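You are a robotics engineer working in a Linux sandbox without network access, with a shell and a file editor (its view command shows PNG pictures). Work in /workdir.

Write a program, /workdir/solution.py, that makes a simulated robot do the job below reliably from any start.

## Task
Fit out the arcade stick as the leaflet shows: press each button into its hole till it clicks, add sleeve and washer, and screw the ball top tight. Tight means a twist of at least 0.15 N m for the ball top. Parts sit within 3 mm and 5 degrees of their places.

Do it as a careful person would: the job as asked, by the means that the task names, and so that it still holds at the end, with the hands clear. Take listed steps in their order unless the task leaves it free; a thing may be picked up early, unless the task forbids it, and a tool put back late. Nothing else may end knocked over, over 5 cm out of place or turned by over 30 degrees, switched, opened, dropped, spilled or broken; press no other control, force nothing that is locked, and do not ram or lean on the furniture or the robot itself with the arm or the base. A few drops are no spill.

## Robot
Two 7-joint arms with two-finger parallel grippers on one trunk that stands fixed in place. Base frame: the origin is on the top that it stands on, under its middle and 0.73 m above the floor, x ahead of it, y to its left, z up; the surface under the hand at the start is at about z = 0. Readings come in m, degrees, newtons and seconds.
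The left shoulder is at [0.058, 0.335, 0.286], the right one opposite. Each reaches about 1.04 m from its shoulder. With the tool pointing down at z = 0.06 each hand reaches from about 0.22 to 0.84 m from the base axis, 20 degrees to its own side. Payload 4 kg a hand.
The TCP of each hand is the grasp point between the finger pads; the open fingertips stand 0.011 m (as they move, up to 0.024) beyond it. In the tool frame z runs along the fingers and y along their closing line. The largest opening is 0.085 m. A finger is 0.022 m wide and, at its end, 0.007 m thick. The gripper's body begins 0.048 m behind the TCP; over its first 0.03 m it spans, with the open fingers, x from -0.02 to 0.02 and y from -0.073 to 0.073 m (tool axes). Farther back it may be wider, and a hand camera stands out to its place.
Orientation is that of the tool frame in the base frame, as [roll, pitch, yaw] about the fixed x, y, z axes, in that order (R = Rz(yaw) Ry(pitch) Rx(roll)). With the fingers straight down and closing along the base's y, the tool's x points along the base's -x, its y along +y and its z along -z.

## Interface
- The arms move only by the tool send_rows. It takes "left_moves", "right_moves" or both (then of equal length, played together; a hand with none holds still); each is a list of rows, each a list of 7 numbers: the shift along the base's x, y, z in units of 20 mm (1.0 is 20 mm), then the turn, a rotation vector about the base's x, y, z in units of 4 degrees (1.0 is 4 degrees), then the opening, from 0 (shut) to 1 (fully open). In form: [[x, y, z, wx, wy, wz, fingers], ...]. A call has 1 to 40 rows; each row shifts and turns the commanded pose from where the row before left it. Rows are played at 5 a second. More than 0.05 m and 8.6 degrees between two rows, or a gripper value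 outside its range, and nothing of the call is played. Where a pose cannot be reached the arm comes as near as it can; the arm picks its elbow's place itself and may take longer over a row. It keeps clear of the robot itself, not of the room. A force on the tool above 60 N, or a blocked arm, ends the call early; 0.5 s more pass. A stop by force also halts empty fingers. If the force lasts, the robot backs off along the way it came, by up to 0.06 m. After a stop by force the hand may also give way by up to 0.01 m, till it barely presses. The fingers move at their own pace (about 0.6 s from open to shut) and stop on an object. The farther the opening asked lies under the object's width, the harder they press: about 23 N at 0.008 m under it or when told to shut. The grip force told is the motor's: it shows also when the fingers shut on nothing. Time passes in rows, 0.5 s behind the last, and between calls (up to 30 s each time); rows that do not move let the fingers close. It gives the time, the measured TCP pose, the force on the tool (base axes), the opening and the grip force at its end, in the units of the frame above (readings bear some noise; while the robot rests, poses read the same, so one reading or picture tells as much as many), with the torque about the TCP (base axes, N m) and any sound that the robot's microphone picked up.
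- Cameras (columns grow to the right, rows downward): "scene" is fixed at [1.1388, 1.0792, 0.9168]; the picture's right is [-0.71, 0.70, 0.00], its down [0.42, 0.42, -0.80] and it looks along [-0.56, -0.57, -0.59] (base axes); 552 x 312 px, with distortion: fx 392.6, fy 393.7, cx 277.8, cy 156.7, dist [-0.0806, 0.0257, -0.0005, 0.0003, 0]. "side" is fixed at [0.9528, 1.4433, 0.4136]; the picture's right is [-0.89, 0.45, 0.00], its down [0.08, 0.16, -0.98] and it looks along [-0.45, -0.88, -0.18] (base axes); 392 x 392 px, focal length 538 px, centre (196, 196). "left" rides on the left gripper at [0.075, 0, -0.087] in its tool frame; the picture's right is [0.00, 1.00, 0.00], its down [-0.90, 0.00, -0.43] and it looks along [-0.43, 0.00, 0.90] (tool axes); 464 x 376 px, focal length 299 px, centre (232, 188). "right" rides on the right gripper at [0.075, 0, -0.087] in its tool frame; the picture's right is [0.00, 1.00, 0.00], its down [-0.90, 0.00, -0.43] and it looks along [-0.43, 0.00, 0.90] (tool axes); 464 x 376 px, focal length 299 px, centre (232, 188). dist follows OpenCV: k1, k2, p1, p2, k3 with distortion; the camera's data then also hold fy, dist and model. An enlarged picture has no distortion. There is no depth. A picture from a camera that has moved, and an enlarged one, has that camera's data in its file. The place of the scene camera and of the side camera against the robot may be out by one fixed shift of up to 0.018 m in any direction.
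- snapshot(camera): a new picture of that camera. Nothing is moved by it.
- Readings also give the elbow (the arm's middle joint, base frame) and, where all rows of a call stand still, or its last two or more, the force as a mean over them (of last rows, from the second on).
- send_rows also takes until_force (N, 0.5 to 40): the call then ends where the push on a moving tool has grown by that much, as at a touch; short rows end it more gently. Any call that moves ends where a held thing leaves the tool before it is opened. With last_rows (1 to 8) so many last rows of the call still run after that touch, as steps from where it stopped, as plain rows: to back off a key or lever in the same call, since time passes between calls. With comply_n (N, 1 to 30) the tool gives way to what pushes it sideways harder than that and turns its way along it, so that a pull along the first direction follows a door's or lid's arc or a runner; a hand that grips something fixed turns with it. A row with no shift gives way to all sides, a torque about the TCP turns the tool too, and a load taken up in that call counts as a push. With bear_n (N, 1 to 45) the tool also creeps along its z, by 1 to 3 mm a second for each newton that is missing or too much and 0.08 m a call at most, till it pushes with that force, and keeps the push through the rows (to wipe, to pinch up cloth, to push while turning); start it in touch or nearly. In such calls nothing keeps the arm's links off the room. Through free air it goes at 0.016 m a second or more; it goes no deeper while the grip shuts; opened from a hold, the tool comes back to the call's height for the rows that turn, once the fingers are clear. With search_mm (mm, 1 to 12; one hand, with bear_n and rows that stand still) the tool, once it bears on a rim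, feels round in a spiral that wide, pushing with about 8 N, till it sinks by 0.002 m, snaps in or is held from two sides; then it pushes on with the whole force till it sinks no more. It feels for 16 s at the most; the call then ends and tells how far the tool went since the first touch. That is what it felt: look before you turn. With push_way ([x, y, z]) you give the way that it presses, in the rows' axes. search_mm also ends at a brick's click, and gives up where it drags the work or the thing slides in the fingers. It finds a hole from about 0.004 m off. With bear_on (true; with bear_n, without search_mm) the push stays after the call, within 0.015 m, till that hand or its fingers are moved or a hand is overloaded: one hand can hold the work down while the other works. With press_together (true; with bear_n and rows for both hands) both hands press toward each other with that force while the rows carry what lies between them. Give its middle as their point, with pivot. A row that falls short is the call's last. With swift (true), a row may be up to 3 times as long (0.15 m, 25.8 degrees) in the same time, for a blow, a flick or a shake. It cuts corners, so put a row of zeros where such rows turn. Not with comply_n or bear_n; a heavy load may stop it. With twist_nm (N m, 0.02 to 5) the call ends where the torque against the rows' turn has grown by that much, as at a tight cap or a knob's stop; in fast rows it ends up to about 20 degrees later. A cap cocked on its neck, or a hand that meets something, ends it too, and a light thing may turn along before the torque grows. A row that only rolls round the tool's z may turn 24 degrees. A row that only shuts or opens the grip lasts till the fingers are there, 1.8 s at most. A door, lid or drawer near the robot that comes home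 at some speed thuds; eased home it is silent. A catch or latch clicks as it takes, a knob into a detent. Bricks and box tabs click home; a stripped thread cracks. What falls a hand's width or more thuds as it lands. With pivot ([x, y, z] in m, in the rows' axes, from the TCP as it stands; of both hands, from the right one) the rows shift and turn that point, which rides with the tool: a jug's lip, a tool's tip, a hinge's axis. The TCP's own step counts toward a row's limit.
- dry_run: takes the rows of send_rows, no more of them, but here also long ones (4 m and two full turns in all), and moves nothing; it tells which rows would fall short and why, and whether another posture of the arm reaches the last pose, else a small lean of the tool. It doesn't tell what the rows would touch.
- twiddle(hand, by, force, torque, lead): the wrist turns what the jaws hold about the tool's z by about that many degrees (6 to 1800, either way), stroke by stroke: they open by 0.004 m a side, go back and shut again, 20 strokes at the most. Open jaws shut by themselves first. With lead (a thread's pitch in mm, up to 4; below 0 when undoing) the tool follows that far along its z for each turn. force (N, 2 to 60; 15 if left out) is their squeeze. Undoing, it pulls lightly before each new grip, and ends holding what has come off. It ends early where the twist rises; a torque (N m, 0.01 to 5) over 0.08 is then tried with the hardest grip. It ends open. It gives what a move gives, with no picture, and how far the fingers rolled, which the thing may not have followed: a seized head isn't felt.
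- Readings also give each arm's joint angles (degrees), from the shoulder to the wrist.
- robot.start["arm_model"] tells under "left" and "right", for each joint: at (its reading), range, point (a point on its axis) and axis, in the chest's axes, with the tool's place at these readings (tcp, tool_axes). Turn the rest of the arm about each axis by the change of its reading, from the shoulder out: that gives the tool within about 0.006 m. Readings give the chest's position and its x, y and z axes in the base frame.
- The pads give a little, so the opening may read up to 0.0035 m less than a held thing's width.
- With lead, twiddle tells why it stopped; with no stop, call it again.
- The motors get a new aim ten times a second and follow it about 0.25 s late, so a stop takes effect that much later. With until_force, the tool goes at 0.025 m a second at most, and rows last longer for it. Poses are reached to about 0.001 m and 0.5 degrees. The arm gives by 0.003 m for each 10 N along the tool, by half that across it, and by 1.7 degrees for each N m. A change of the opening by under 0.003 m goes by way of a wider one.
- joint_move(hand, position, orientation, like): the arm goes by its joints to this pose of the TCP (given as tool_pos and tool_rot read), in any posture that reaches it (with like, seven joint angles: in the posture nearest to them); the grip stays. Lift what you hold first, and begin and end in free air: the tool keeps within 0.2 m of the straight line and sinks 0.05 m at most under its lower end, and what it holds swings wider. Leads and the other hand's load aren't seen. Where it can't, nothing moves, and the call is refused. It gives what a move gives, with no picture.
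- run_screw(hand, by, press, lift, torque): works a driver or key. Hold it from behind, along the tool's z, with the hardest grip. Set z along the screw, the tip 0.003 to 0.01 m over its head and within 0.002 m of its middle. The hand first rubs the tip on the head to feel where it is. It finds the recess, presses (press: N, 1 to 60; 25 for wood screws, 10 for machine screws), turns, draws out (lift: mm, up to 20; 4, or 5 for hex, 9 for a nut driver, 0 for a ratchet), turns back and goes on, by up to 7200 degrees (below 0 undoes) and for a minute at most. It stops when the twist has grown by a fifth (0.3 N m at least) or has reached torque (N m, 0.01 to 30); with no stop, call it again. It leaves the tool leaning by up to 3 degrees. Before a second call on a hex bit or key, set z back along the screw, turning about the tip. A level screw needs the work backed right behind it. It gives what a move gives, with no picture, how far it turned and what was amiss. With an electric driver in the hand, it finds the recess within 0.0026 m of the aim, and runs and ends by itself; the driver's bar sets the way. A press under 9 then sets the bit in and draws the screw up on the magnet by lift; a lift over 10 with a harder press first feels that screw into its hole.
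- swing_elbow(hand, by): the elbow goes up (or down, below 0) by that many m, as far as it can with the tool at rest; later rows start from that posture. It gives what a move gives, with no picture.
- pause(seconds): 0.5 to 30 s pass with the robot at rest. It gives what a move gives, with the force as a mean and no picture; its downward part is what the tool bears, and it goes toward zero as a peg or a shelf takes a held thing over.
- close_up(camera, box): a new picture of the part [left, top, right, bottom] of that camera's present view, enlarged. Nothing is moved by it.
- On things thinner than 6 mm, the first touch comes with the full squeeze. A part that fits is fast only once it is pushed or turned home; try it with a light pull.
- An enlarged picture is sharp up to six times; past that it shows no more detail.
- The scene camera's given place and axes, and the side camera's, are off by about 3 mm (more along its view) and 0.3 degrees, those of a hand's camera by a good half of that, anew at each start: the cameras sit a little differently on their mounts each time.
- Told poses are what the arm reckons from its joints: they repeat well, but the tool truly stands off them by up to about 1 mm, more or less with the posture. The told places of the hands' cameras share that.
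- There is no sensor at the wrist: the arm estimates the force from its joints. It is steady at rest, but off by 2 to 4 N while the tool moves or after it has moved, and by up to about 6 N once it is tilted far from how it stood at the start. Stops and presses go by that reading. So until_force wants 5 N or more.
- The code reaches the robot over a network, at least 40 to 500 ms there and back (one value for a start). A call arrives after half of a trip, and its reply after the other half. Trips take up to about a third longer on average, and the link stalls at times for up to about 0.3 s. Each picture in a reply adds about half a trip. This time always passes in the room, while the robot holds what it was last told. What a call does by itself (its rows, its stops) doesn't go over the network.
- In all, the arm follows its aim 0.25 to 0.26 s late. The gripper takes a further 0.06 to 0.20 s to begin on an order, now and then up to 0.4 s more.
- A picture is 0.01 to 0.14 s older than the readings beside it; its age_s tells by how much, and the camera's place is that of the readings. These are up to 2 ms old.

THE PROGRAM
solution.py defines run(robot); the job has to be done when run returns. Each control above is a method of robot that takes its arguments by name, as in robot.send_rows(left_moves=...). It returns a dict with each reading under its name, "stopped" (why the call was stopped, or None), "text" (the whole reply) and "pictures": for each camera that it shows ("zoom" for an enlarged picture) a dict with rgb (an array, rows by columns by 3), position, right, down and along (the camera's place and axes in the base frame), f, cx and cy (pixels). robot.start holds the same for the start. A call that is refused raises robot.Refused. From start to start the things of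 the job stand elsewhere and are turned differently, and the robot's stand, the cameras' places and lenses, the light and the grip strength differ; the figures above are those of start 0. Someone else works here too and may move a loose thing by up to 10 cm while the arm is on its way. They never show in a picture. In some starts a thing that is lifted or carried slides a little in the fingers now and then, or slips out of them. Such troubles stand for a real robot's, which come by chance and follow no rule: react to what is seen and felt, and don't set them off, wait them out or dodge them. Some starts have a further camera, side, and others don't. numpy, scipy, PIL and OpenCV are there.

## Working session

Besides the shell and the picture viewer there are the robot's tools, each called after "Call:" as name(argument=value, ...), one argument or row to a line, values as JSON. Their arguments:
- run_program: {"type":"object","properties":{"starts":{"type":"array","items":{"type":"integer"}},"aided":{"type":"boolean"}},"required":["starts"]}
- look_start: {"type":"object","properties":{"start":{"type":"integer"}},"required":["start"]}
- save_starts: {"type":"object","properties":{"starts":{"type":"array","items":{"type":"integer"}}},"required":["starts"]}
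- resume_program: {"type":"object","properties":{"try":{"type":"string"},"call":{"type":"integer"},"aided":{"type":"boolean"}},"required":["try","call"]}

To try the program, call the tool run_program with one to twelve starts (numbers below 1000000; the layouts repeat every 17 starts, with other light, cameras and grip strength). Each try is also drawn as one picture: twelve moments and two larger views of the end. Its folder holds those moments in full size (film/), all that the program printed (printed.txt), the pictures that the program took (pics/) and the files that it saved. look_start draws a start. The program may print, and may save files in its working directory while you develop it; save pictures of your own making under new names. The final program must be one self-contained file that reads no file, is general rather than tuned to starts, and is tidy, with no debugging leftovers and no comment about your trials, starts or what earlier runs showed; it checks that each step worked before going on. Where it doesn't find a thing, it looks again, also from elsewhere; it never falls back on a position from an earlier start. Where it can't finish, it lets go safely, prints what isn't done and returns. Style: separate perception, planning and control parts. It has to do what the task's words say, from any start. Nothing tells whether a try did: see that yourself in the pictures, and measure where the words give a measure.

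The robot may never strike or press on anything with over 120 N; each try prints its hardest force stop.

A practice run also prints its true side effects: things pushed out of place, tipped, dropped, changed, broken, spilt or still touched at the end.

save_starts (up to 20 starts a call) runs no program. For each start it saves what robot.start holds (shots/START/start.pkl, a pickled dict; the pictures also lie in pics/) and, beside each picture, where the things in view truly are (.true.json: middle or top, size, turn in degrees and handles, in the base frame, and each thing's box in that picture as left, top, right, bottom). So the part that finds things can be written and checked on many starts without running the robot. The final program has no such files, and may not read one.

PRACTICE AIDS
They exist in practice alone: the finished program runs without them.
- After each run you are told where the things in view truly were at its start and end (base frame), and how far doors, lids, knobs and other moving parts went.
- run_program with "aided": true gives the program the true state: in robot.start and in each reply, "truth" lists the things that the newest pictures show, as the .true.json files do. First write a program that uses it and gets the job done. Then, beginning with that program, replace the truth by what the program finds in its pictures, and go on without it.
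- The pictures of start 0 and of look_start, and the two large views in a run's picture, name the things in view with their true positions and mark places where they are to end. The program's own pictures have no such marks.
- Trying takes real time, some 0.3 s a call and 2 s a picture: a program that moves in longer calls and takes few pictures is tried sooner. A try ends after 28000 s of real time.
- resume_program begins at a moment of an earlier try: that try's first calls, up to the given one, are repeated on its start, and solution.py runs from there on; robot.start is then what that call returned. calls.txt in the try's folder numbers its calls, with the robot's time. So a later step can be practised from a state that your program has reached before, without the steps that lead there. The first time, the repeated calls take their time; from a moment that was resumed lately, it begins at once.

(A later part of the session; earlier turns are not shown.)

View /workdir/tmp/b.png

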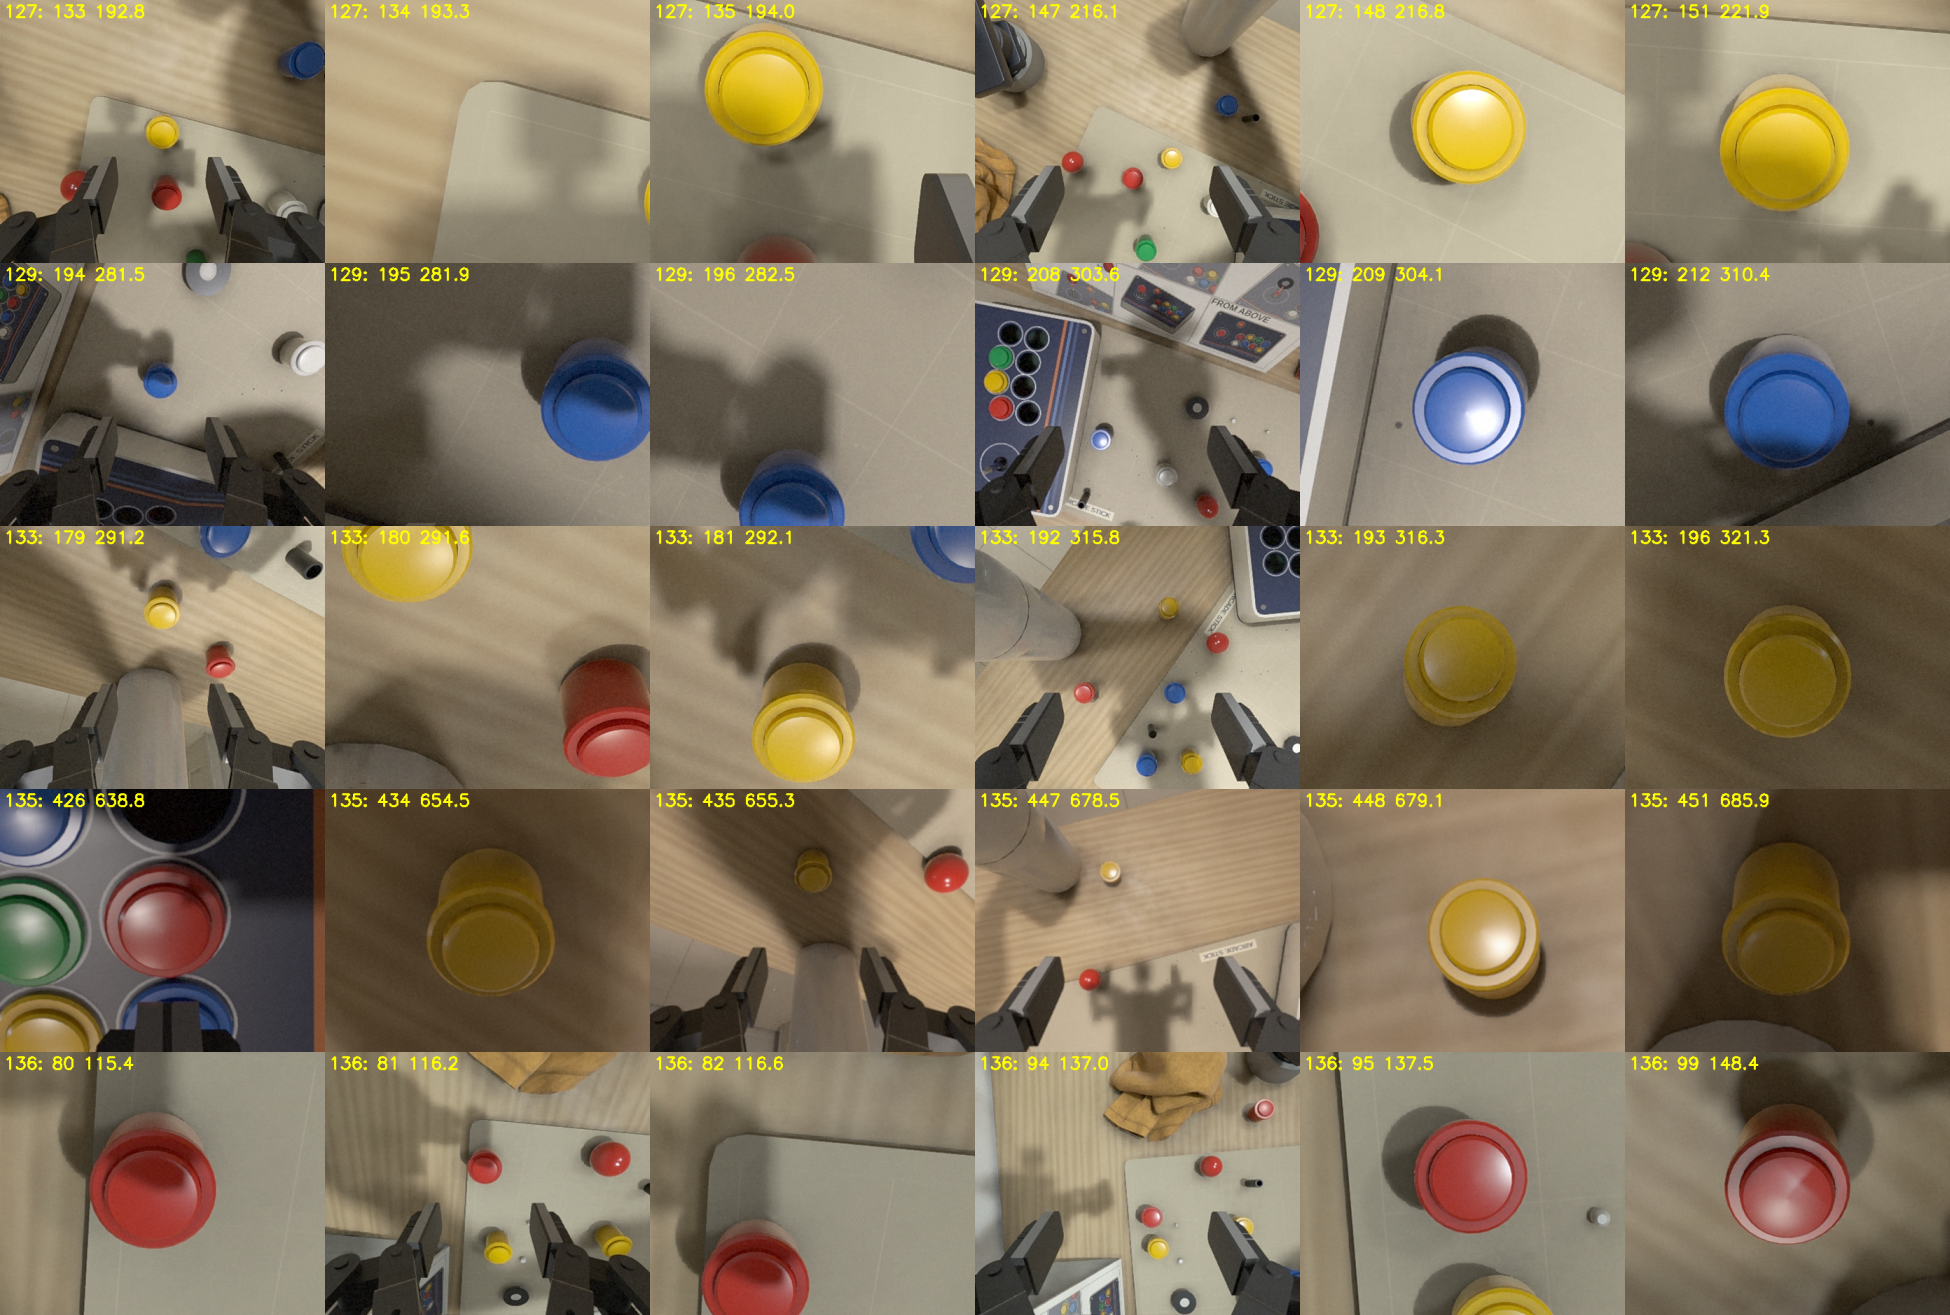

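```bash
cd /workdir && cmp solution.py runs/024_start127/solution.py && echo same; sed -n 1,560p solution.py
```

```text
same
"""Fit out the arcade stick: nine snap-in buttons, shaft sleeve, dust washer and ball top.

The file has five parts: what the things look like, perception, planning, control and the job.
Lengths are in metres, and angles in radians unless a name or a comment says degrees.
"""
import re
from dataclasses import dataclass, field, replace
from functools import cached_property

import cv2
import numpy as np
from scipy import ndimage
from scipy.signal import fftconvolve
from scipy.sparse.csgraph import dijkstra
from scipy.spatial.transform import Rotation

# ======================================================================================
# Geometry and the things of the job
# ======================================================================================

UP = np.array([0.0, 0.0, 1.0])


def unit(v):
    v = np.asarray(v, float)
    return v / np.maximum(np.linalg.norm(v, axis=-1, keepdims=True), 1e-12)


def length(v):
    return np.linalg.norm(v, axis=-1)


def turn(rotvec):
    """Rotation matrices from rotation vectors."""
    return Rotation.from_rotvec(rotvec).as_matrix()


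def spin(axis, angles):
    """Rotation matrices about one axis, for many angles."""
    k = np.cross(np.eye(3), axis)
    angles = np.asarray(angles, float)[..., None, None]
    return np.eye(3) + np.sin(angles) * k + (1 - np.cos(angles)) * (k @ k)


def rotvec_of(matrix):
    return Rotation.from_matrix(matrix).as_rotvec()


def angle_between(a, b):
    """In degrees."""
    return np.degrees(np.arccos(np.clip(np.sum(unit(a) * unit(b), -1), -1, 1)))


def frame_about(axis):
    """A rotation whose third column is the axis."""
    z = unit(axis)
    x = unit(np.cross([0.0, 1.0, 0.0] if abs(z[2]) > 0.7 else UP, z))
    return np.column_stack([x, np.cross(z, x), z])


def align(a, b):
    """The shortest rotation that takes direction a to direction b."""
    normal = np.cross(a, b)
    if length(normal) < 1e-9:
        normal = frame_about(a)[:, 0]
    return turn(unit(normal) * np.radians(angle_between(a, b)))


def direction(azimuth, tilt):
    """Unit vector that leans from the vertical by tilt toward azimuth (both in degrees)."""
    a, t = np.radians(azimuth), np.radians(tilt)
    return np.array([np.cos(a) * np.sin(t), np.sin(a) * np.sin(t), np.cos(t)])


def table_grid(low, high, cell):
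    x, y = np.meshgrid(np.arange(low[0], high[0], cell), np.arange(low[1], high[1], cell), indexing="ij")
    return np.stack([x, y, np.zeros_like(x)], -1)


@dataclass(frozen=True, eq=False)
class Pose:
    """A frame: its origin p and its axes R (columns)."""
    p: np.ndarray
    R: np.ndarray

    def to_world(self, points):
        return self.p + np.asarray(points) @ self.R.T

    def to_local(self, points):
        return (np.asarray(points) - self.p) @ self.R

    def shifted(self, by):
        return Pose(self.p + by, self.R)


class Shape:
    """A solid of revolution, given in mm. Heights run along its axis from the point where it is gripped."""

    def __init__(self, profile, rims, bite, rests, max_lean):
        self.profile = np.array(profile) / 1000             # corners (radius, height) from the bottom up
        self.rims = np.reshape(rims, (-1, 2)) / 1000        # the circles that show as edges
        self.bite = bite / 1000                             # how far the fingertips reach past the grip point
        self.rests = rests                                  # degrees from upright at which it stays lying
        self.max_lean = max_lean                            # degrees that the tool may lean while fitting it
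        self.radius = self.profile[:, 0].max()
        self.width = 2 * self.radius
        self.bottom, self.top = self.profile[[0, -1], 1]
        self.walls = [(a, b) for a, b in zip(self.profile, self.profile[1:]) if b[1] > a[1]]


def button_shape(flange):
    body, plunger = flange - 2.1, flange - 4.1
    foot = [(body - 2, -25.5), (body, -22.7)]
    collar = [(body, -1.5), (flange, -1.5), (flange, 1.4), (flange - 0.9, 2.3), (plunger + 0.3, 2.3)]
    cap = [(plunger, 5.1), (plunger - 1.1, 5.9)]
    return Shape(foot + collar + [(plunger, 2.3)] + cap, rims=foot + collar + cap, bite=4.5, rests=(0, 86), max_lean=30)


BIG_BUTTON, START_BUTTON = button_shape(16.5), button_shape(13.5)
SLEEVE = Shape([(6.55, -25), (6.55, 6.3), (5.85, 7)], rims=[(4.8, -25), (6.55, -25), (6.55, 6.3), (5.85, 7), (4.8, 7)],
               bite=6, rests=(0, 90), max_lean=50)
WASHER = Shape([(19, -1), (19, 1)], rims=[(19, -1), (19, 1), (7.2, 1)], bite=6, rests=(0,), max_lean=20)
BALL = Shape([(17.5, -16.5), (17.5, 17.5)], rims=[], bite=9, rests=(0, 65, 90), max_lean=0)
SHAPES = dict(red=BIG_BUTTON, yellow=BIG_BUTTON, green=BIG_BUTTON, blue=BIG_BUTTON, white=BIG_BUTTON,
              start=START_BUTTON, sleeve=SLEEVE, washer=WASHER, ball=BALL)

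MAT_THICKNESS = 0.006
CASE_HALF = np.array([0.145, 0.098])
CASE_HEIGHT = 0.052
PANEL_HEIGHT = MAT_THICKNESS + CASE_HEIGHT
STUD_TOP = 0.035    # over the panel

# The printed rings on the panel (x, y, radius), in the case's frame, which has z = 0 on the panel.
RINGS = np.array([[-82, 0, 29.6], [-34, 70, 15.05],
                  [-2, 14, 17.75], [34, 28, 17.75], [70, 28, 17.75], [106, 22, 17.75],
                  [-2, -25, 17.75], [34, -11, 17.75], [70, -11, 17.75], [106, -17, 17.75]]) / 1000
STICK = 0

# The leaflet's steps in order: the kind of part, its ring, and the height of its grip point when home.
STEPS = (("start", 1, 0.002),
         ("red", 2, 0.002), ("yellow", 3, 0.002), ("green", 4, 0.002), ("blue", 5, 0.002),
         ("white", 6, 0.002), ("blue", 7, 0.002), ("red", 8, 0.002), ("yellow", 9, 0.002),
         ("sleeve", STICK, 0.019), ("washer", STICK, 0.001), ("ball", STICK, 0.0425))

# The leaflet's frame lies in the middle of its lower edge, x along that edge and y toward the wall.
LEAFLET_HALF_WIDTH = 0.21
LEAFLET_TOP = np.array([0.0, 0.159, 0.265])
# Its drawings: left, right, bottom and top in mm from the lower left corner, and how dark each is.
LEAFLET_DRAWINGS = ((34, 116, 192, 241, 1), (153, 272, 179, 215, 0.6), (300, 387, 192, 241, 0.5),
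                    (32, 118, 103, 152, 0.5), (176, 274, 90, 147, 0.6), (310, 410, 90, 147, 0.6),
                    (39, 135, 6, 49, 0.6), (149, 253, 15, 78, 1), (290, 389, 5, 72, 1))


@dataclass(eq=False)
class Part:
    kind: str
    centre: np.ndarray      # the grip point
    axis: np.ndarray
    score: float = 0.0      # the share of its edges that were found in the picture
    shown: float = 0.0      # mm of its edges that the picture should show

    def evidence(self, charge=0.3):
        """The length of edge that was found, less a charge on all that was looked for."""
        return self.shown * (self.score - charge)

    def turned_to(self, axis):
        """The same part, turned about its middle."""
        return Part(self.kind, self.middle - axis * (self.shape.bottom + self.shape.top) / 2, axis, self.score)

    def flipped(self):
        return self.turned_to(-self.axis)

    @property
    def shape(self):
        return SHAPES[self.kind]

    @cached_property
    def frame(self):
        return Pose(self.centre, frame_about(self.axis))

    @property
    def middle(self):
        return self.centre + self.axis * (self.shape.bottom + self.shape.top) / 2

    @property
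    def tilt(self):
        return angle_between(self.axis, UP)

    def overhang(self, way):
        """How far it stands out from its grip point in a direction."""
        if self.shape is BALL:
            return BALL.radius
        along = self.axis @ way
        return (self.shape.profile @ [np.sqrt(max(1 - along ** 2, 0)), along]).max()

    @property
    def lowest(self):
        """Height of its lowest point."""
        return self.centre[2] - self.overhang(-UP)

    @property
    def span(self):
        """Its extent along y, which for a held part is the fingers' closing line."""
        return self.overhang([0, 1, 0]) + self.overhang([0, -1, 0])

    def in_frame(self, pose):
        return Part(self.kind, pose.to_local(self.centre), self.axis @ pose.R, self.score)

    def out_of_frame(self, pose):
        return Part(self.kind, pose.to_world(self.centre), pose.R @ self.axis, self.score)


CELL = 0.004
TABLE = table_grid((-0.4, -0.8), (1.2, 1.2), CELL) + MAT_THICKNESS * UP


class Heap:
    """The cloth on the table, mapped on the grid TABLE. It hides table behind it, so one look at bare table counts."""
    HEIGHT = 0.11
    AREAS = (0.004, 0.06)       # the least and the most that it may cover, in square metres

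    def __init__(self):
        self.covered, self.bare = np.zeros((2, *TABLE.shape[:2]), bool)
        self.outside = np.ones(TABLE.shape[:2], np.float32)

    def add(self, covered, bare):
        self.covered, self.bare = self.covered | covered, self.bare | bare
        heap = ndimage.binary_opening(ndimage.binary_fill_holes(self.covered & ~self.bare), iterations=2)
        if heap.sum() * CELL ** 2 > self.AREAS[0]:
            cells = ndimage.distance_transform_edt(~heap) - ndimage.distance_transform_edt(heap)
            self.outside = (CELL * cells).astype(np.float32)

    def distance(self, points):
        """A rough distance to the heap, which is taken to rise steeply from a low rim."""
        outside = sample(self.outside, (points - TABLE[0, 0])[..., 1::-1] / CELL)
        return np.maximum(0.45 * np.maximum(points[..., 2] - 0.02, 0) + 0.9 * outside, points[..., 2] - self.HEIGHT)


@dataclass
class World:
    """What is known about the table. Perception fills it in and planning reads it."""
    case: Pose = None
    leaflet: Pose = None
    loose: list = field(default_factory=list)       # parts, in the base frame
    fitted: list = field(default_factory=list)      # parts, in the case's frame
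    cloth: Heap = field(default_factory=Heap)
    level: list = field(default_factory=list)       # spots seen to be bare and level
    table: list = field(default_factory=list)       # spots where things have stood, so there is table there
    doubts: list = field(default_factory=list)      # points where a part was seen that could not be taken

    @property
    def parts(self):
        return self.loose + [part.out_of_frame(self.case) for part in self.fitted]

    def loose_ones(self, kind):
        return [part for part in self.loose if part.kind == kind]

    def missing(self, kind):
        return sum(step[0] == kind for step in STEPS) - sum(part.kind == kind for part in self.loose + self.fitted)

    def replace(self, old, new):
        self.loose[self.loose.index(old)] = new
        return new

    def home(self, step, height=None):
        """Where the part of this step belongs, or its pose with the grip point at another height over the panel."""
        kind, ring, seated = step
        return Part(kind, np.r_[RINGS[ring, :2], seated if height is None else height], UP).out_of_frame(self.case)

    def floor_under(self, part):
        if self.over_case(part.centre):
            return self.case.to_world(self.case.to_local(part.centre) * [1, 1, 0])[2]
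        return MAT_THICKNESS if part.lowest > MAT_THICKNESS / 2 else 0.0

    def over_case(self, points, border=0.0):
        if self.case is None:
            return np.zeros(np.shape(points)[:-1], bool)
        return (np.abs(self.case.to_local(points)[..., :2]) < CASE_HALF + border).all(-1)


# The gripper, in the tool frame.
FULL_GAP = 0.0852
FINGER_HALF_WIDTH = 0.011
CAMERA_PLACE = np.array([0.075, 0.0, -0.087])
CAMERA_AXES = np.array([[0.0, 1.0, 0.0], [-0.9021, 0.0, -0.4316], [-0.4316, 0.0, 0.9021]])


def tip_reach(gap):
    """How far the fingertips stand beyond the TCP; the fingers swing on parallel links."""
    return np.sqrt(0.05715 ** 2 - (gap / 2 - 0.0049) ** 2) - 0.03274


def finger_boxes(gap):
    """Lower and upper corners of boxes that make up the two fingers."""
    y, z, w = gap / 2, tip_reach(gap), FINGER_HALF_WIDTH
    one = np.array([[[-w, y, z - 0.038], [w, y + 0.007, z]],
                    [[-w, y + 0.007, z - 0.04], [w, y + 0.0135, z - 0.006]],
                    [[-0.019, max(y - 0.012, min(y, 0.007)), z - 0.075], [0.019, y + 0.032, z - 0.04]]])
    other = one.copy()
    other[:, :, 1] = -one[:, ::-1, 1]
    return np.concatenate([one, other])


# ======================================================================================
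# Perception
# ======================================================================================

class View:
    """A picture with its camera. For a hand's camera, tool and gap tell where the fingers are."""

    def __init__(self, picture, mount=np.zeros(6), tool=None, gap=None):
        self.picture, self.tool, self.gap = picture, tool, gap
        self.rgb = np.asarray(picture["rgb"], np.float32)
        self.focal = np.array([picture["f"], picture.get("fy", picture["f"])])
        self.centre = np.array([picture["cx"], picture["cy"]]) - 0.5
        self.distortion = picture.get("dist")
        self.size = np.array(self.rgb.shape[1::-1])
        self.hidden_below = -np.inf     # for a look at a part that is sunk into the panel
        self.remount(mount)

    def remount(self, mount):
        """Corrects the told place of the camera by a shift and a turn in its own axes."""
        told = np.array([self.picture[k] for k in ("right", "down", "along")])
        self.eye = self.picture["position"] + mount[:3] @ told
        self.axes = turn(mount[3:]) @ told

    def depth(self, points):
        return (points - self.eye) @ self.axes[2]

    def project(self, points):
        x = (np.asarray(points) - self.eye) @ self.axes.T
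        flat = x[..., :2] / np.maximum(x[..., 2:], 1e-3)
        if self.distortion is not None:
            r2 = np.minimum(np.sum(flat ** 2, -1, keepdims=True), 1.5)
            flat = flat * (1 + self.distortion[0] * r2 + self.distortion[1] * r2 ** 2)
        return self.centre + self.focal * flat

    def rays(self, pixels):
        flat = (np.asarray(pixels) - self.centre) / self.focal
        return self.axes[2] + flat @ self.axes[:2]

    def on_plane(self, pixels, point, normal=UP):
        rays = self.rays(pixels)
        return self.eye + rays * (((point - self.eye) @ normal) / (rays @ normal))[..., None]

    def inside(self, pixels, border=1.0):
        return ((pixels >= border) & (pixels <= self.size - 1 - border)).all(-1)

    def behind_fingers(self, points, pad=0.0):
        if self.tool is None:
            return np.zeros(np.shape(points)[:-1], bool)
        eye = self.tool.to_local(self.eye)
        way = self.tool.to_local(points) - eye + 1e-9
        hidden = np.zeros(way.shape[:-1], bool)
        for low, high in finger_boxes(self.gap):
            a, b = (low - pad - eye) / way, (high + pad - eye) / way
            hidden |= np.minimum(a, b).max(-1) < np.minimum(np.maximum(a, b).min(-1), 1)
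        return hidden

    def sees(self, points, pad=0.0):
        return ((self.depth(points) > 0.03) & self.inside(self.project(points))
                & (points[..., 2] > self.hidden_below) & ~self.behind_fingers(points, pad))

    def pixel_width(self, point):
        return self.depth(point) / self.focal[0]

    @cached_property
    def pixels(self):
        return np.stack(np.meshgrid(np.arange(self.size[0]), np.arange(self.size[1])), -1)

    @cached_property
    def open_pixels(self):
        """1 where the fingers leave the view free, else 0."""
        hidden = self.behind_fingers(self.eye + 0.3 * self.rays(self.pixels[2::4, 2::4]), 0.003)
        return cv2.resize((~hidden).astype(np.float32), tuple(self.size), interpolation=cv2.INTER_NEAREST)

    def read(self, image, points):
        """Values of an image of this view where the points show; 0 where they don't."""
        pixels = self.project(points)
        return sample(image * self.open_pixels, pixels) * (self.inside(pixels) & (self.depth(points) > 0.05))

    @cached_property
    def slopes(self):
        return colour_slopes(self.rgb, 1.0)

    @cached_property
    def grain(self):
        """The slope that noise and texture reach."""
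        return 0.004 + 1.5 * np.median(length(np.concatenate(self.slopes, 2)))


def sample(image, pixels):
    """Values of an image at pixel places given as an array of shape (..., 2)."""
    flat = np.asarray(pixels, np.float32).reshape(-1, 2)
    count = len(flat)
    flat = np.resize(flat, (count // 1024 + 1, 1024, 2)) if count else np.zeros((1, 1024, 2), np.float32)
    values = cv2.remap(image, flat[..., 0], flat[..., 1], cv2.INTER_LINEAR, borderMode=cv2.BORDER_REPLICATE)
    return values.reshape((-1,) + image.shape[2:])[:count].reshape(np.shape(pixels)[:-1] + image.shape[2:])


def circle(centre, axis, radius, spacing):
    """Points on a circle, and its tangents there."""
    angles = np.linspace(0, 2 * np.pi, max(12, int(2 * np.pi * radius / spacing)), endpoint=False)
    out = np.column_stack([np.cos(angles), np.sin(angles)]) @ frame_about(axis)[:, :2].T
    return centre + radius * out, np.cross(axis, out)


def behind_part(points, eye, part, shrink=0.0001):
    """Which points the part hides from the eye."""
    if part.shape is BALL:
        return segment_distance(part.centre, points, eye) < BALL.radius - shrink
    start, way = part.frame.to_local(points), (eye - points) @ part.frame.R + 1e-9
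    nearest = -np.sum(start[:, :2] * way[:, :2], 1) / np.sum(way[:, :2] ** 2, 1)
    hidden = np.zeros(len(points), bool)
    for a, b in part.shape.walls:
        ends = np.sort((np.array([a[1] + 2e-5, b[1] - 2e-5]) - start[:, 2:]) / way[:, 2:])
        t = np.clip(nearest, np.maximum(ends[:, 0], 0), ends[:, 1])
        hidden |= (t >= 0) & (t < 1) & (length(start[:, :2] + t[:, None] * way[:, :2]) < min(a[0], b[0]) - shrink)
    return hidden


def outline(part, view, spacing):
    """Points and tangents of the edges of a part that the view can see."""
    to_eye = view.eye - part.centre
    if part.shape is BALL:
        share = BALL.radius / length(to_eye)
        radius = BALL.radius * np.sqrt(1 - share ** 2)
        pieces = [circle(part.centre + to_eye * share ** 2, unit(to_eye), radius, spacing)]
    else:
        pieces = [circle(part.centre + h * part.axis, part.axis, r, spacing) for r, h in part.shape.rims]
        across = to_eye - part.axis * (to_eye @ part.axis)
        for (r, low), (other_r, high) in part.shape.walls:
            if r == other_r and high - low > 0.002 and length(across) > 3 * r:
                foreshortened = (high - low) * length(across) / length(to_eye)
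                heights = np.linspace(low, high, int(foreshortened / spacing) + 2)[1:-1, None]
                share = r / length(across)
                for side in (-1, 1):
                    out = share * unit(across) + side * np.sqrt(1 - share ** 2) * np.cross(part.axis, unit(across))
                    pieces.append((part.centre + r * out + heights * part.axis, np.tile(part.axis, (len(heights), 1))))
    points, tangents = (np.concatenate(x) for x in zip(*pieces))
    seen = ~behind_part(points, view.eye, part) & view.sees(points, 0.001)
    return points[seen], tangents[seen]


def colour_slopes(rgb, blur):
    """Slopes along x and y of the three colours, on a scale on which shade makes little difference."""
    image = cv2.GaussianBlur(np.log(rgb + 14), (0, 0), blur)
    grey = image.mean(2, keepdims=True)
    image = grey + 2 * (image - grey)
    return [cv2.Sobel(image, -1, *order, scale=1 / 8) for order in ((1, 0), (0, 1))]


def across_edges(view, points, tangents, offsets):
    """For each point on a curve: the direction across the curve, and the pixels at these offsets along it."""
    normals = unit(np.cross(points - view.eye, tangents))
    return normals, view.project(points[:, None] + offsets[:, None] * normals[:, None])


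def shown_length(view, points, tangents):
    return length(np.cross(unit(points - view.eye), tangents))


def nearest_peaks(strength, offsets, floor):
    """For each row of strengths: the offset of the peak that best fits, and how far to trust it."""
    left, middle, right = strength[:, :-2], strength[:, 1:-1], strength[:, 2:]
    trust = np.where((middle > left) & (middle >= right), middle ** 2 / (middle ** 2 + floor ** 2), 0)
    merit = trust * np.abs(middle) ** 0.25 * np.exp(-1.5 * (offsets[1:-1] / offsets[-1]) ** 2)
    best = np.arange(len(strength)), merit.argmax(1)
    left, middle, right = left[best], middle[best], right[best]
    fraction = np.clip(0.5 * (right - left) / np.maximum(2 * middle - left - right, 1e-9), -0.5, 0.5)
    return offsets[1:-1][best[1]] + fraction * (offsets[1] - offsets[0]), trust[best] * (middle > 0)


def robust_step(jacobian, misses, trust, scale, prior, drift):
    """A least-squares step that heeds large misses little and keeps the sum of steps near zero."""
    step = np.zeros(len(prior))
    for _ in range(4):
        weights = trust / (1 + ((misses - jacobian @ step) / scale) ** 2) / (3 * scale) ** 2
        normal = (jacobian.T * weights) @ jacobian + np.diag(prior ** -2.0)
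        step = np.linalg.solve(normal, jacobian.T @ (weights * misses) - drift / prior ** 2)
    return step


def edge_misses(view, points, tangents, width):
    """How far the nearest colour edge lies from each point of a curve."""
    offsets = np.linspace(-width, width, 25)
    normals, pixels = across_edges(view, points, tangents, offsets)
    way = unit(pixels[:, -1] - pixels[:, 0])[:, None, None]
    gx, gy = (sample(slope, pixels) for slope in view.slopes)
    across, along = (np.sum(g ** 2, -1) for g in (gx * way[..., 0] + gy * way[..., 1],
                                                   gy * way[..., 0] - gx * way[..., 1]))
    misses, trust = nearest_peaks(np.sqrt(np.maximum(across - 3 * along, 0)), offsets, view.grain)
    return normals, misses, trust


def refine_part(views, part, widths=(1.6, 1.2, 0.8, 0.6, 0.4), slack=0.006, tilt_slack=0.15):
    """Moves a part till its edges lie on those in the pictures. Widths are search ranges in mm."""
    drift, prior = np.zeros(6), np.repeat([slack, tilt_slack], 3)
    for width in np.array(widths) / 1000:
        rows = []
        for view in views:
            points, tangents = outline(part, view, 0.001)
            if len(points) > 20:
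                normals, misses, trust = edge_misses(view, points, tangents, width)
                rows.append(np.column_stack([normals, np.cross(points - part.centre, normals), misses, trust,
                                             shown_length(view, points, tangents)]))
        if not rows:
            return Part(part.kind, part.centre, part.axis)
        rows = np.concatenate(rows)
        step = robust_step(rows[:, :6], rows[:, 6], rows[:, 7] * rows[:, 8], width / 3, prior, drift)
        drift += step
        part = Part(part.kind, part.centre + step[:3], turn(step[3:]) @ part.axis)
    hits = rows[:, 7] * np.exp(-((rows[:, 6] - rows[:, :6] @ step) / 0.00025) ** 2)
    part.score, part.shown = np.average(hits, weights=rows[:, 8]), rows[:, 8].sum() / len(views)
    return part


# Hues from and to, in degrees, and the least saturation.
HUES = dict(red=(-14, 12, 0.5), ball=(-14, 12, 0.5), start=(13, 27, 0.68), yellow=(35, 66, 0.55),
            green=(100, 170, 0.25), blue=(195, 255, 0.25))
CLOTH_HUE = (23, 37, 0.62)


def hsv(rgb):
    return cv2.split(cv2.cvtColor(np.asarray(rgb, np.float32) + 3, cv2.COLOR_RGB2HSV))


def ramp(value, zero, one):
    return np.clip((value - zero) / (one - zero), 0, 1)


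def hue_map(rgb, low, high, least):
    hue, saturation, _ = hsv(rgb)
    return ((hue - low) % 360 < high - low) * ramp(saturation, least - 0.06, least + 0.06)


def colour_maps(view, pixel):
    """For each kind, how well each pixel has its colour and stands out, from 0 to 1; pixel is a pixel's width."""
    rgb = cv2.GaussianBlur(view.rgb, (0, 0), 0.7)
    small = cv2.resize(rgb, None, fx=pixel / 0.003, fy=pixel / 0.003, interpolation=cv2.INTER_AREA)
    usual = cv2.medianBlur(np.pad(small.astype(np.uint8), ((13, 13), (13, 13), (0, 0)), "reflect"), 27)
    usual = cv2.resize(usual[13:-13, 13:-13], tuple(view.size)).astype(np.float32)
    unusual = ramp(np.abs(np.log((rgb + 10) / (usual + 10))).max(2), 0.1, 0.3)
    maps = {kind: hue_map(rgb, *hues) * unusual for kind, hues in HUES.items()}
    (_, saturation, value), (_, usual_saturation, usual_value) = hsv(rgb), hsv(usual)
    pale = np.maximum(ramp(saturation / (usual_saturation + 0.01), 0.85, 0.6) * ramp(value / usual_value, 0.55, 0.9),
                      ramp(rgb.min(2) / usual_value, 1.3, 1.8))
    dark = ramp(value / usual_value, 0.7, 0.3) * ramp(saturation - usual_saturation, 0.35, 0.0)
    blue, usual_blue = (np.log((image[..., 2] + 10) / (image[..., 0] + 10)) for image in (rgb, usual))
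    grey_on_blue = (ramp(usual_blue - blue, 0.08, 0.25) * ramp(usual_blue, 0.0, 0.12) * ramp(saturation, 0.36, 0.24)
                    * ramp(value / usual_value, 1.9, 1.3))
    black = np.maximum(dark, grey_on_blue)
    return dict(maps, white=pale, sleeve=black, washer=black)


def spot_parts(view, height):
    """For each kind, the places at about this height where the picture has a blob of its colour, the best first."""
    pixel = view.pixel_width(view.on_plane(view.centre, height * UP))
    if not 0 < pixel < 0.004:
        return {}
```

```bash
cd /workdir && grep -n -i -E "truth|open\(|pickle|imwrite|np\.save|debug|trial|earlier|start [0-9]|TODO|sleep|print\(" solution.py; echo; cat src/40_control.py
```

```text
1270:def plan_views(obstacles, q_now, target, distances, spheres, slant=0.0, earlier=(), side=None):
1271:    """Ways to aim the hand's camera at a point, about slant degrees off the vertical, unlike the earlier views.
1282:    for view in earlier:
1766:    def look_at(self, target, distances, slant=0, earlier=(), side=None, switch=True):
1772:            return plan_views(obstacles, arm.q, target, distances, spheres, slant, earlier, side)
2070:        def into_the_open(arm, obstacles):
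2396:                print(f"Step {self.done + 1} ({step[0]}): {setback}.")
2426:            print(f"The hand stays where it is: {setback}.")
2434:            print(f"Cannot begin: {setback}.")
2437:        print("Not done: " + ", ".join(undone) if undone else "The arcade stick is fitted out.")

# ======================================================================================
# Control
# ======================================================================================

class Setback(Exception):
    """A step went wrong in a way that a fresh look and another try may mend."""


class Slipped(Setback):
    """The held part left the fingers."""


class Arm:
    """One arm with its gripper and camera. Rows are relative, so it keeps the commanded pose."""

    def __init__(self, robot, name):
        self.robot, self.name, self.reading = robot, name, robot.start
        chest = Pose(np.array(robot.start["chest position"]), np.transpose(robot.start["chest axes"]))
        self.chain = Chain(robot.start["arm_model"][name], chest)
        self.aim = self.pose
        self.opening = float(np.clip(self.gap / FULL_GAP, 0, 1))
        self.mount = np.zeros(6)    # shift and turn of the camera on its mount; zero till it is measured
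        self.held = None            # the part in the fingers, in the tool frame
        self.sounds = []

    @property
    def pose(self):
        axes = Rotation.from_euler("xyz", self.reading[self.name + "_tool_rot"], degrees=True)
        return Pose(np.array(self.reading[self.name + "_tool_pos"]), axes.as_matrix())

    @property
    def q(self):
        return np.radians(self.reading[self.name + "_joint angles"])

    @property
    def gap(self):
        return self.reading[self.name + "_finger_gap"]

    @property
    def load(self):
        """The held part, in the base frame."""
        return self.held.out_of_frame(self.pose)

    @property
    def spheres(self):
        return np.concatenate([hand_spheres(self.gap)] + ([load_spheres(self.held)] if self.held else []))

    def _take(self, reply):
        self.reading = reply
        self.sounds += [line for line in reply["text"].splitlines() if line.startswith("heard")]
        if self.held is not None and ("left the tool" in reply["text"] or self.gap < self.held.shape.radius
                                      or reply[self.name + "_gripper_force"] < 1):
            self.aim = self.pose
            raise Slipped("the part slipped out of the fingers")

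    def _rows(self, start, goal, step):
        shift, twist = goal.p - start.p, np.degrees(rotvec_of(goal.R @ start.R.T))
        count = int(np.clip(np.ceil(max(length(shift) / step, length(twist) / 6)), 1, 38))
        return [[*map(float, shift / count / 0.02), *map(float, twist / count / 4), self.opening]] * count

    def _still(self, count):
        return [[0.0] * 6 + [self.opening]] * count

    def _send(self, rows, **options):
        self._take(self.robot.send_rows(**{self.name + "_moves": rows}, **options))

    def settle(self):
        self._send(self._still(2))

    def corrected(self, goal):
        """The pose to command so that the tool comes to the goal; in free air it rests slightly off its aim."""
        return Pose(goal.p + self.aim.p - self.pose.p, goal.R @ self.pose.R.T @ self.aim.R)

    def move(self, goal, step=0.012):
        """Straight to a pose through free air."""
        self._send(self._rows(self.aim, goal, step) + self._still(1))
        self.aim = goal
        if self.reading["stopped"] or "out of reach" in self.reading["text"]:
            self.aim = self.pose
            if length(self.pose.p - goal.p) > 0.004:
                raise Setback("the hand did not get where it was sent")

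    def feel(self, goal, force=6.0, step=0.005):
        """Straight toward a pose till something is touched; tells whether it was."""
        start = self.aim
        self._send(self._rows(start, goal, step), until_force=force)
        text, way = self.reading["text"], unit(goal.p - start.p)
        self.aim = goal
        if "out of reach" in text or (self.reading["stopped"] and "row's line" not in text):
            self.aim = self.pose
            if length(self.pose.p - goal.p) > 0.003 and not self.reading["stopped"]:
                raise Setback("the hand did not get where it was sent")
        elif self.reading["stopped"]:
            self.aim = Pose(start.p + way * ((self.pose.p - start.p) @ way), goal.R)
        return bool(self.reading["stopped"])

    def search(self, way, width_mm, force=8.0):
        """Feels round in a spiral till the held part sinks onto its place."""
        self._send(self._still(4), bear_n=force, search_mm=width_mm, push_way=[float(x) for x in way])
        self.aim = self.pose

    def set_gap(self, gap):
        """Opens or shuts the fingers and waits for them."""
        self.opening = float(np.clip(gap / FULL_GAP, 0, 1))
        self._send(self._still(3))

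    def ease_shut(self, gap):
        """Shuts the fingers slowly to an opening; how far that lies under the part's width sets the squeeze."""
        openings = np.linspace(self.opening, gap / FULL_GAP, 25)
        self.opening = float(openings[-1])
        self._send([[0.0] * 6 + [float(opening)] for opening in openings] + self._still(2))

    def release(self, gap):
        self.held = None
        self.set_gap(gap)

    def joint_move(self, q, splits=3):
        """By the joints to a posture; tells whether the robot took the order.

        A refused move is split where the upper arm passes the vertical, or else in the middle.
        """
        goal, now = self.chain.pose(q), self.q
        try:
            reply = self.robot.joint_move(
                hand=self.name, position=[float(x) for x in goal.p], like=[float(x) for x in np.degrees(q)],
                orientation=[float(x) for x in Rotation.from_matrix(goal.R).as_euler("xyz", degrees=True)])
        except self.robot.Refused:
            share = now[1] / (now[1] - q[1]) if now[1] * q[1] < -0.002 else 0.5
            return splits > 0 and all(self.joint_move(x, splits - 1) for x in (now + share * (q - now), q))
        self._take(reply)
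        self.aim = goal
        if reply["stopped"] or length(self.pose.p - goal.p) > 0.004:
            self.aim = self.pose
            raise Setback("the arm was stopped on its way")
        return True

    def twiddle(self, degrees, torque, lead_mm):
        """Turns what lies between the fingers; gives the degrees after which the torque was met, or None."""
        self.held = None
        self._take(self.robot.twiddle(hand=self.name, by=degrees, torque=torque, lead=lead_mm))
        self.aim, self.opening = self.pose, float(np.clip(self.gap / FULL_GAP, 0, 1))
        rolled = re.search(r"fingers rolled: (-?[\d.]+)", self.reading["text"])
        return abs(float(rolled[1])) if rolled and "rose to the torque" in self.reading["text"] else None

    def _view(self, picture):
        return View(picture, self.mount, self.pose, self.gap)

    def snapshot(self):
        return self._view(self.robot.snapshot(camera=self.name)["pictures"][self.name])

    def close_up(self, point, half_size):
        """An enlarged picture of what lies within half_size of a point."""
        lens = self.robot.start["pictures"][self.name]
        size = np.array(lens["rgb"].shape[1::-1], float)
        x = CAMERA_AXES @ (self.pose.to_local(point) - CAMERA_PLACE)
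        depth = max(x[2], 0.03)
        half = size * np.clip(lens["f"] * half_size / depth / size[1], 1 / 12, 0.45)
        middle = np.clip([lens["cx"], lens["cy"]] + lens["f"] * x[:2] / depth, half, size - half)
        box = [float(v) for v in (*(middle - half), *(middle + half))]
        return self._view(self.robot.close_up(camera=self.name, box=box)["pictures"]["zoom"])


class Rig:
    """The two arms and their travel among the known things. One arm works while the other is parked."""

    def __init__(self, robot, world):
        self.world, self.rng = world, np.random.default_rng(0)
        self.working, self.idle = Arm(robot, "left"), Arm(robot, "right")

    def obstacles(self, arm, other_posture=None):
        other = self.idle if arm is self.working else self.working
        posture = other.q if other_posture is None else other_posture
        return Obstacles(self.world, arm.chain, other.chain.links(posture[None])[0], self.world.parts)

    def rise(self, arm):
        """Straight up to the height at which the hand may travel."""
        short = HOVER - lowest_point(arm.aim.p[None], arm.aim.R[None], arm.spheres)[0]
        if short > 0.006:
            arm.move(arm.aim.shifted(short * UP))

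    def follow(self, arm, posture):
        """Goes to a posture; tells whether there was a free way."""
        route = plan_route(self.obstacles(arm).with_floor(HOVER - 0.02), arm.q, posture, arm.spheres, self.rng)
        return route is not None and all(arm.joint_move(q) for q in route)

    def travel(self, arm, postures):
        """Goes to the first of the postures to which there is a free way, and gives its index."""
        self.rise(arm)
        for index, posture in enumerate(postures):
            if np.abs(posture - arm.q).max() < 0.01 or self.follow(arm, posture):
                return index
        self.step_back(arm)
        raise Setback("there is no free way for the arm")

    def step_back(self, arm):
        """Goes to some roomy posture near by, from which other ways may be free."""
        obstacles, postures = self.obstacles(arm).with_floor(HOVER - 0.02), arm.chain.rest_postures
        postures = postures[np.argsort(travel_time(postures, arm.q) + 4 * self.rng.random(len(postures)))[:100]]
        for posture in postures[obstacles.posture_clearance(postures, arm.spheres) > 0.04][:3]:
            if self.follow(arm, posture):
                return

    def reach(self, arm, reaches):
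        """Goes to the hover of one of the reaches and comes to rest there."""
        index = self.travel(arm, [r.hover for r in reaches])
        arm.settle()
        return index

    def parking(self, arm, work):
        other = self.idle if arm is self.working else self.working
        return plan_parking(self.obstacles(arm), arm.q, work, other.chain.shoulder)

    def park(self, arm, work):
        self.travel(arm, self.parking(arm, work))

    def choose(self, plan, work, switch=True):
        """Makes that arm the working one for which plan(arm, obstacles) finds something, and gives what it finds.

        work holds the places that the other arm has to leave free.
        """
        found = plan(self.working, self.obstacles(self.working))
        for arm, other in [(self.working, self.idle), (self.idle, self.working)][:1 + switch]:
            if not found:
                postures = self.parking(other, work)
                if plan(arm, self.obstacles(arm, postures[0])):
                    self.travel(other, postures)
                    self.working, self.idle = arm, other
                    found = plan(arm, self.obstacles(arm))
        return found
```

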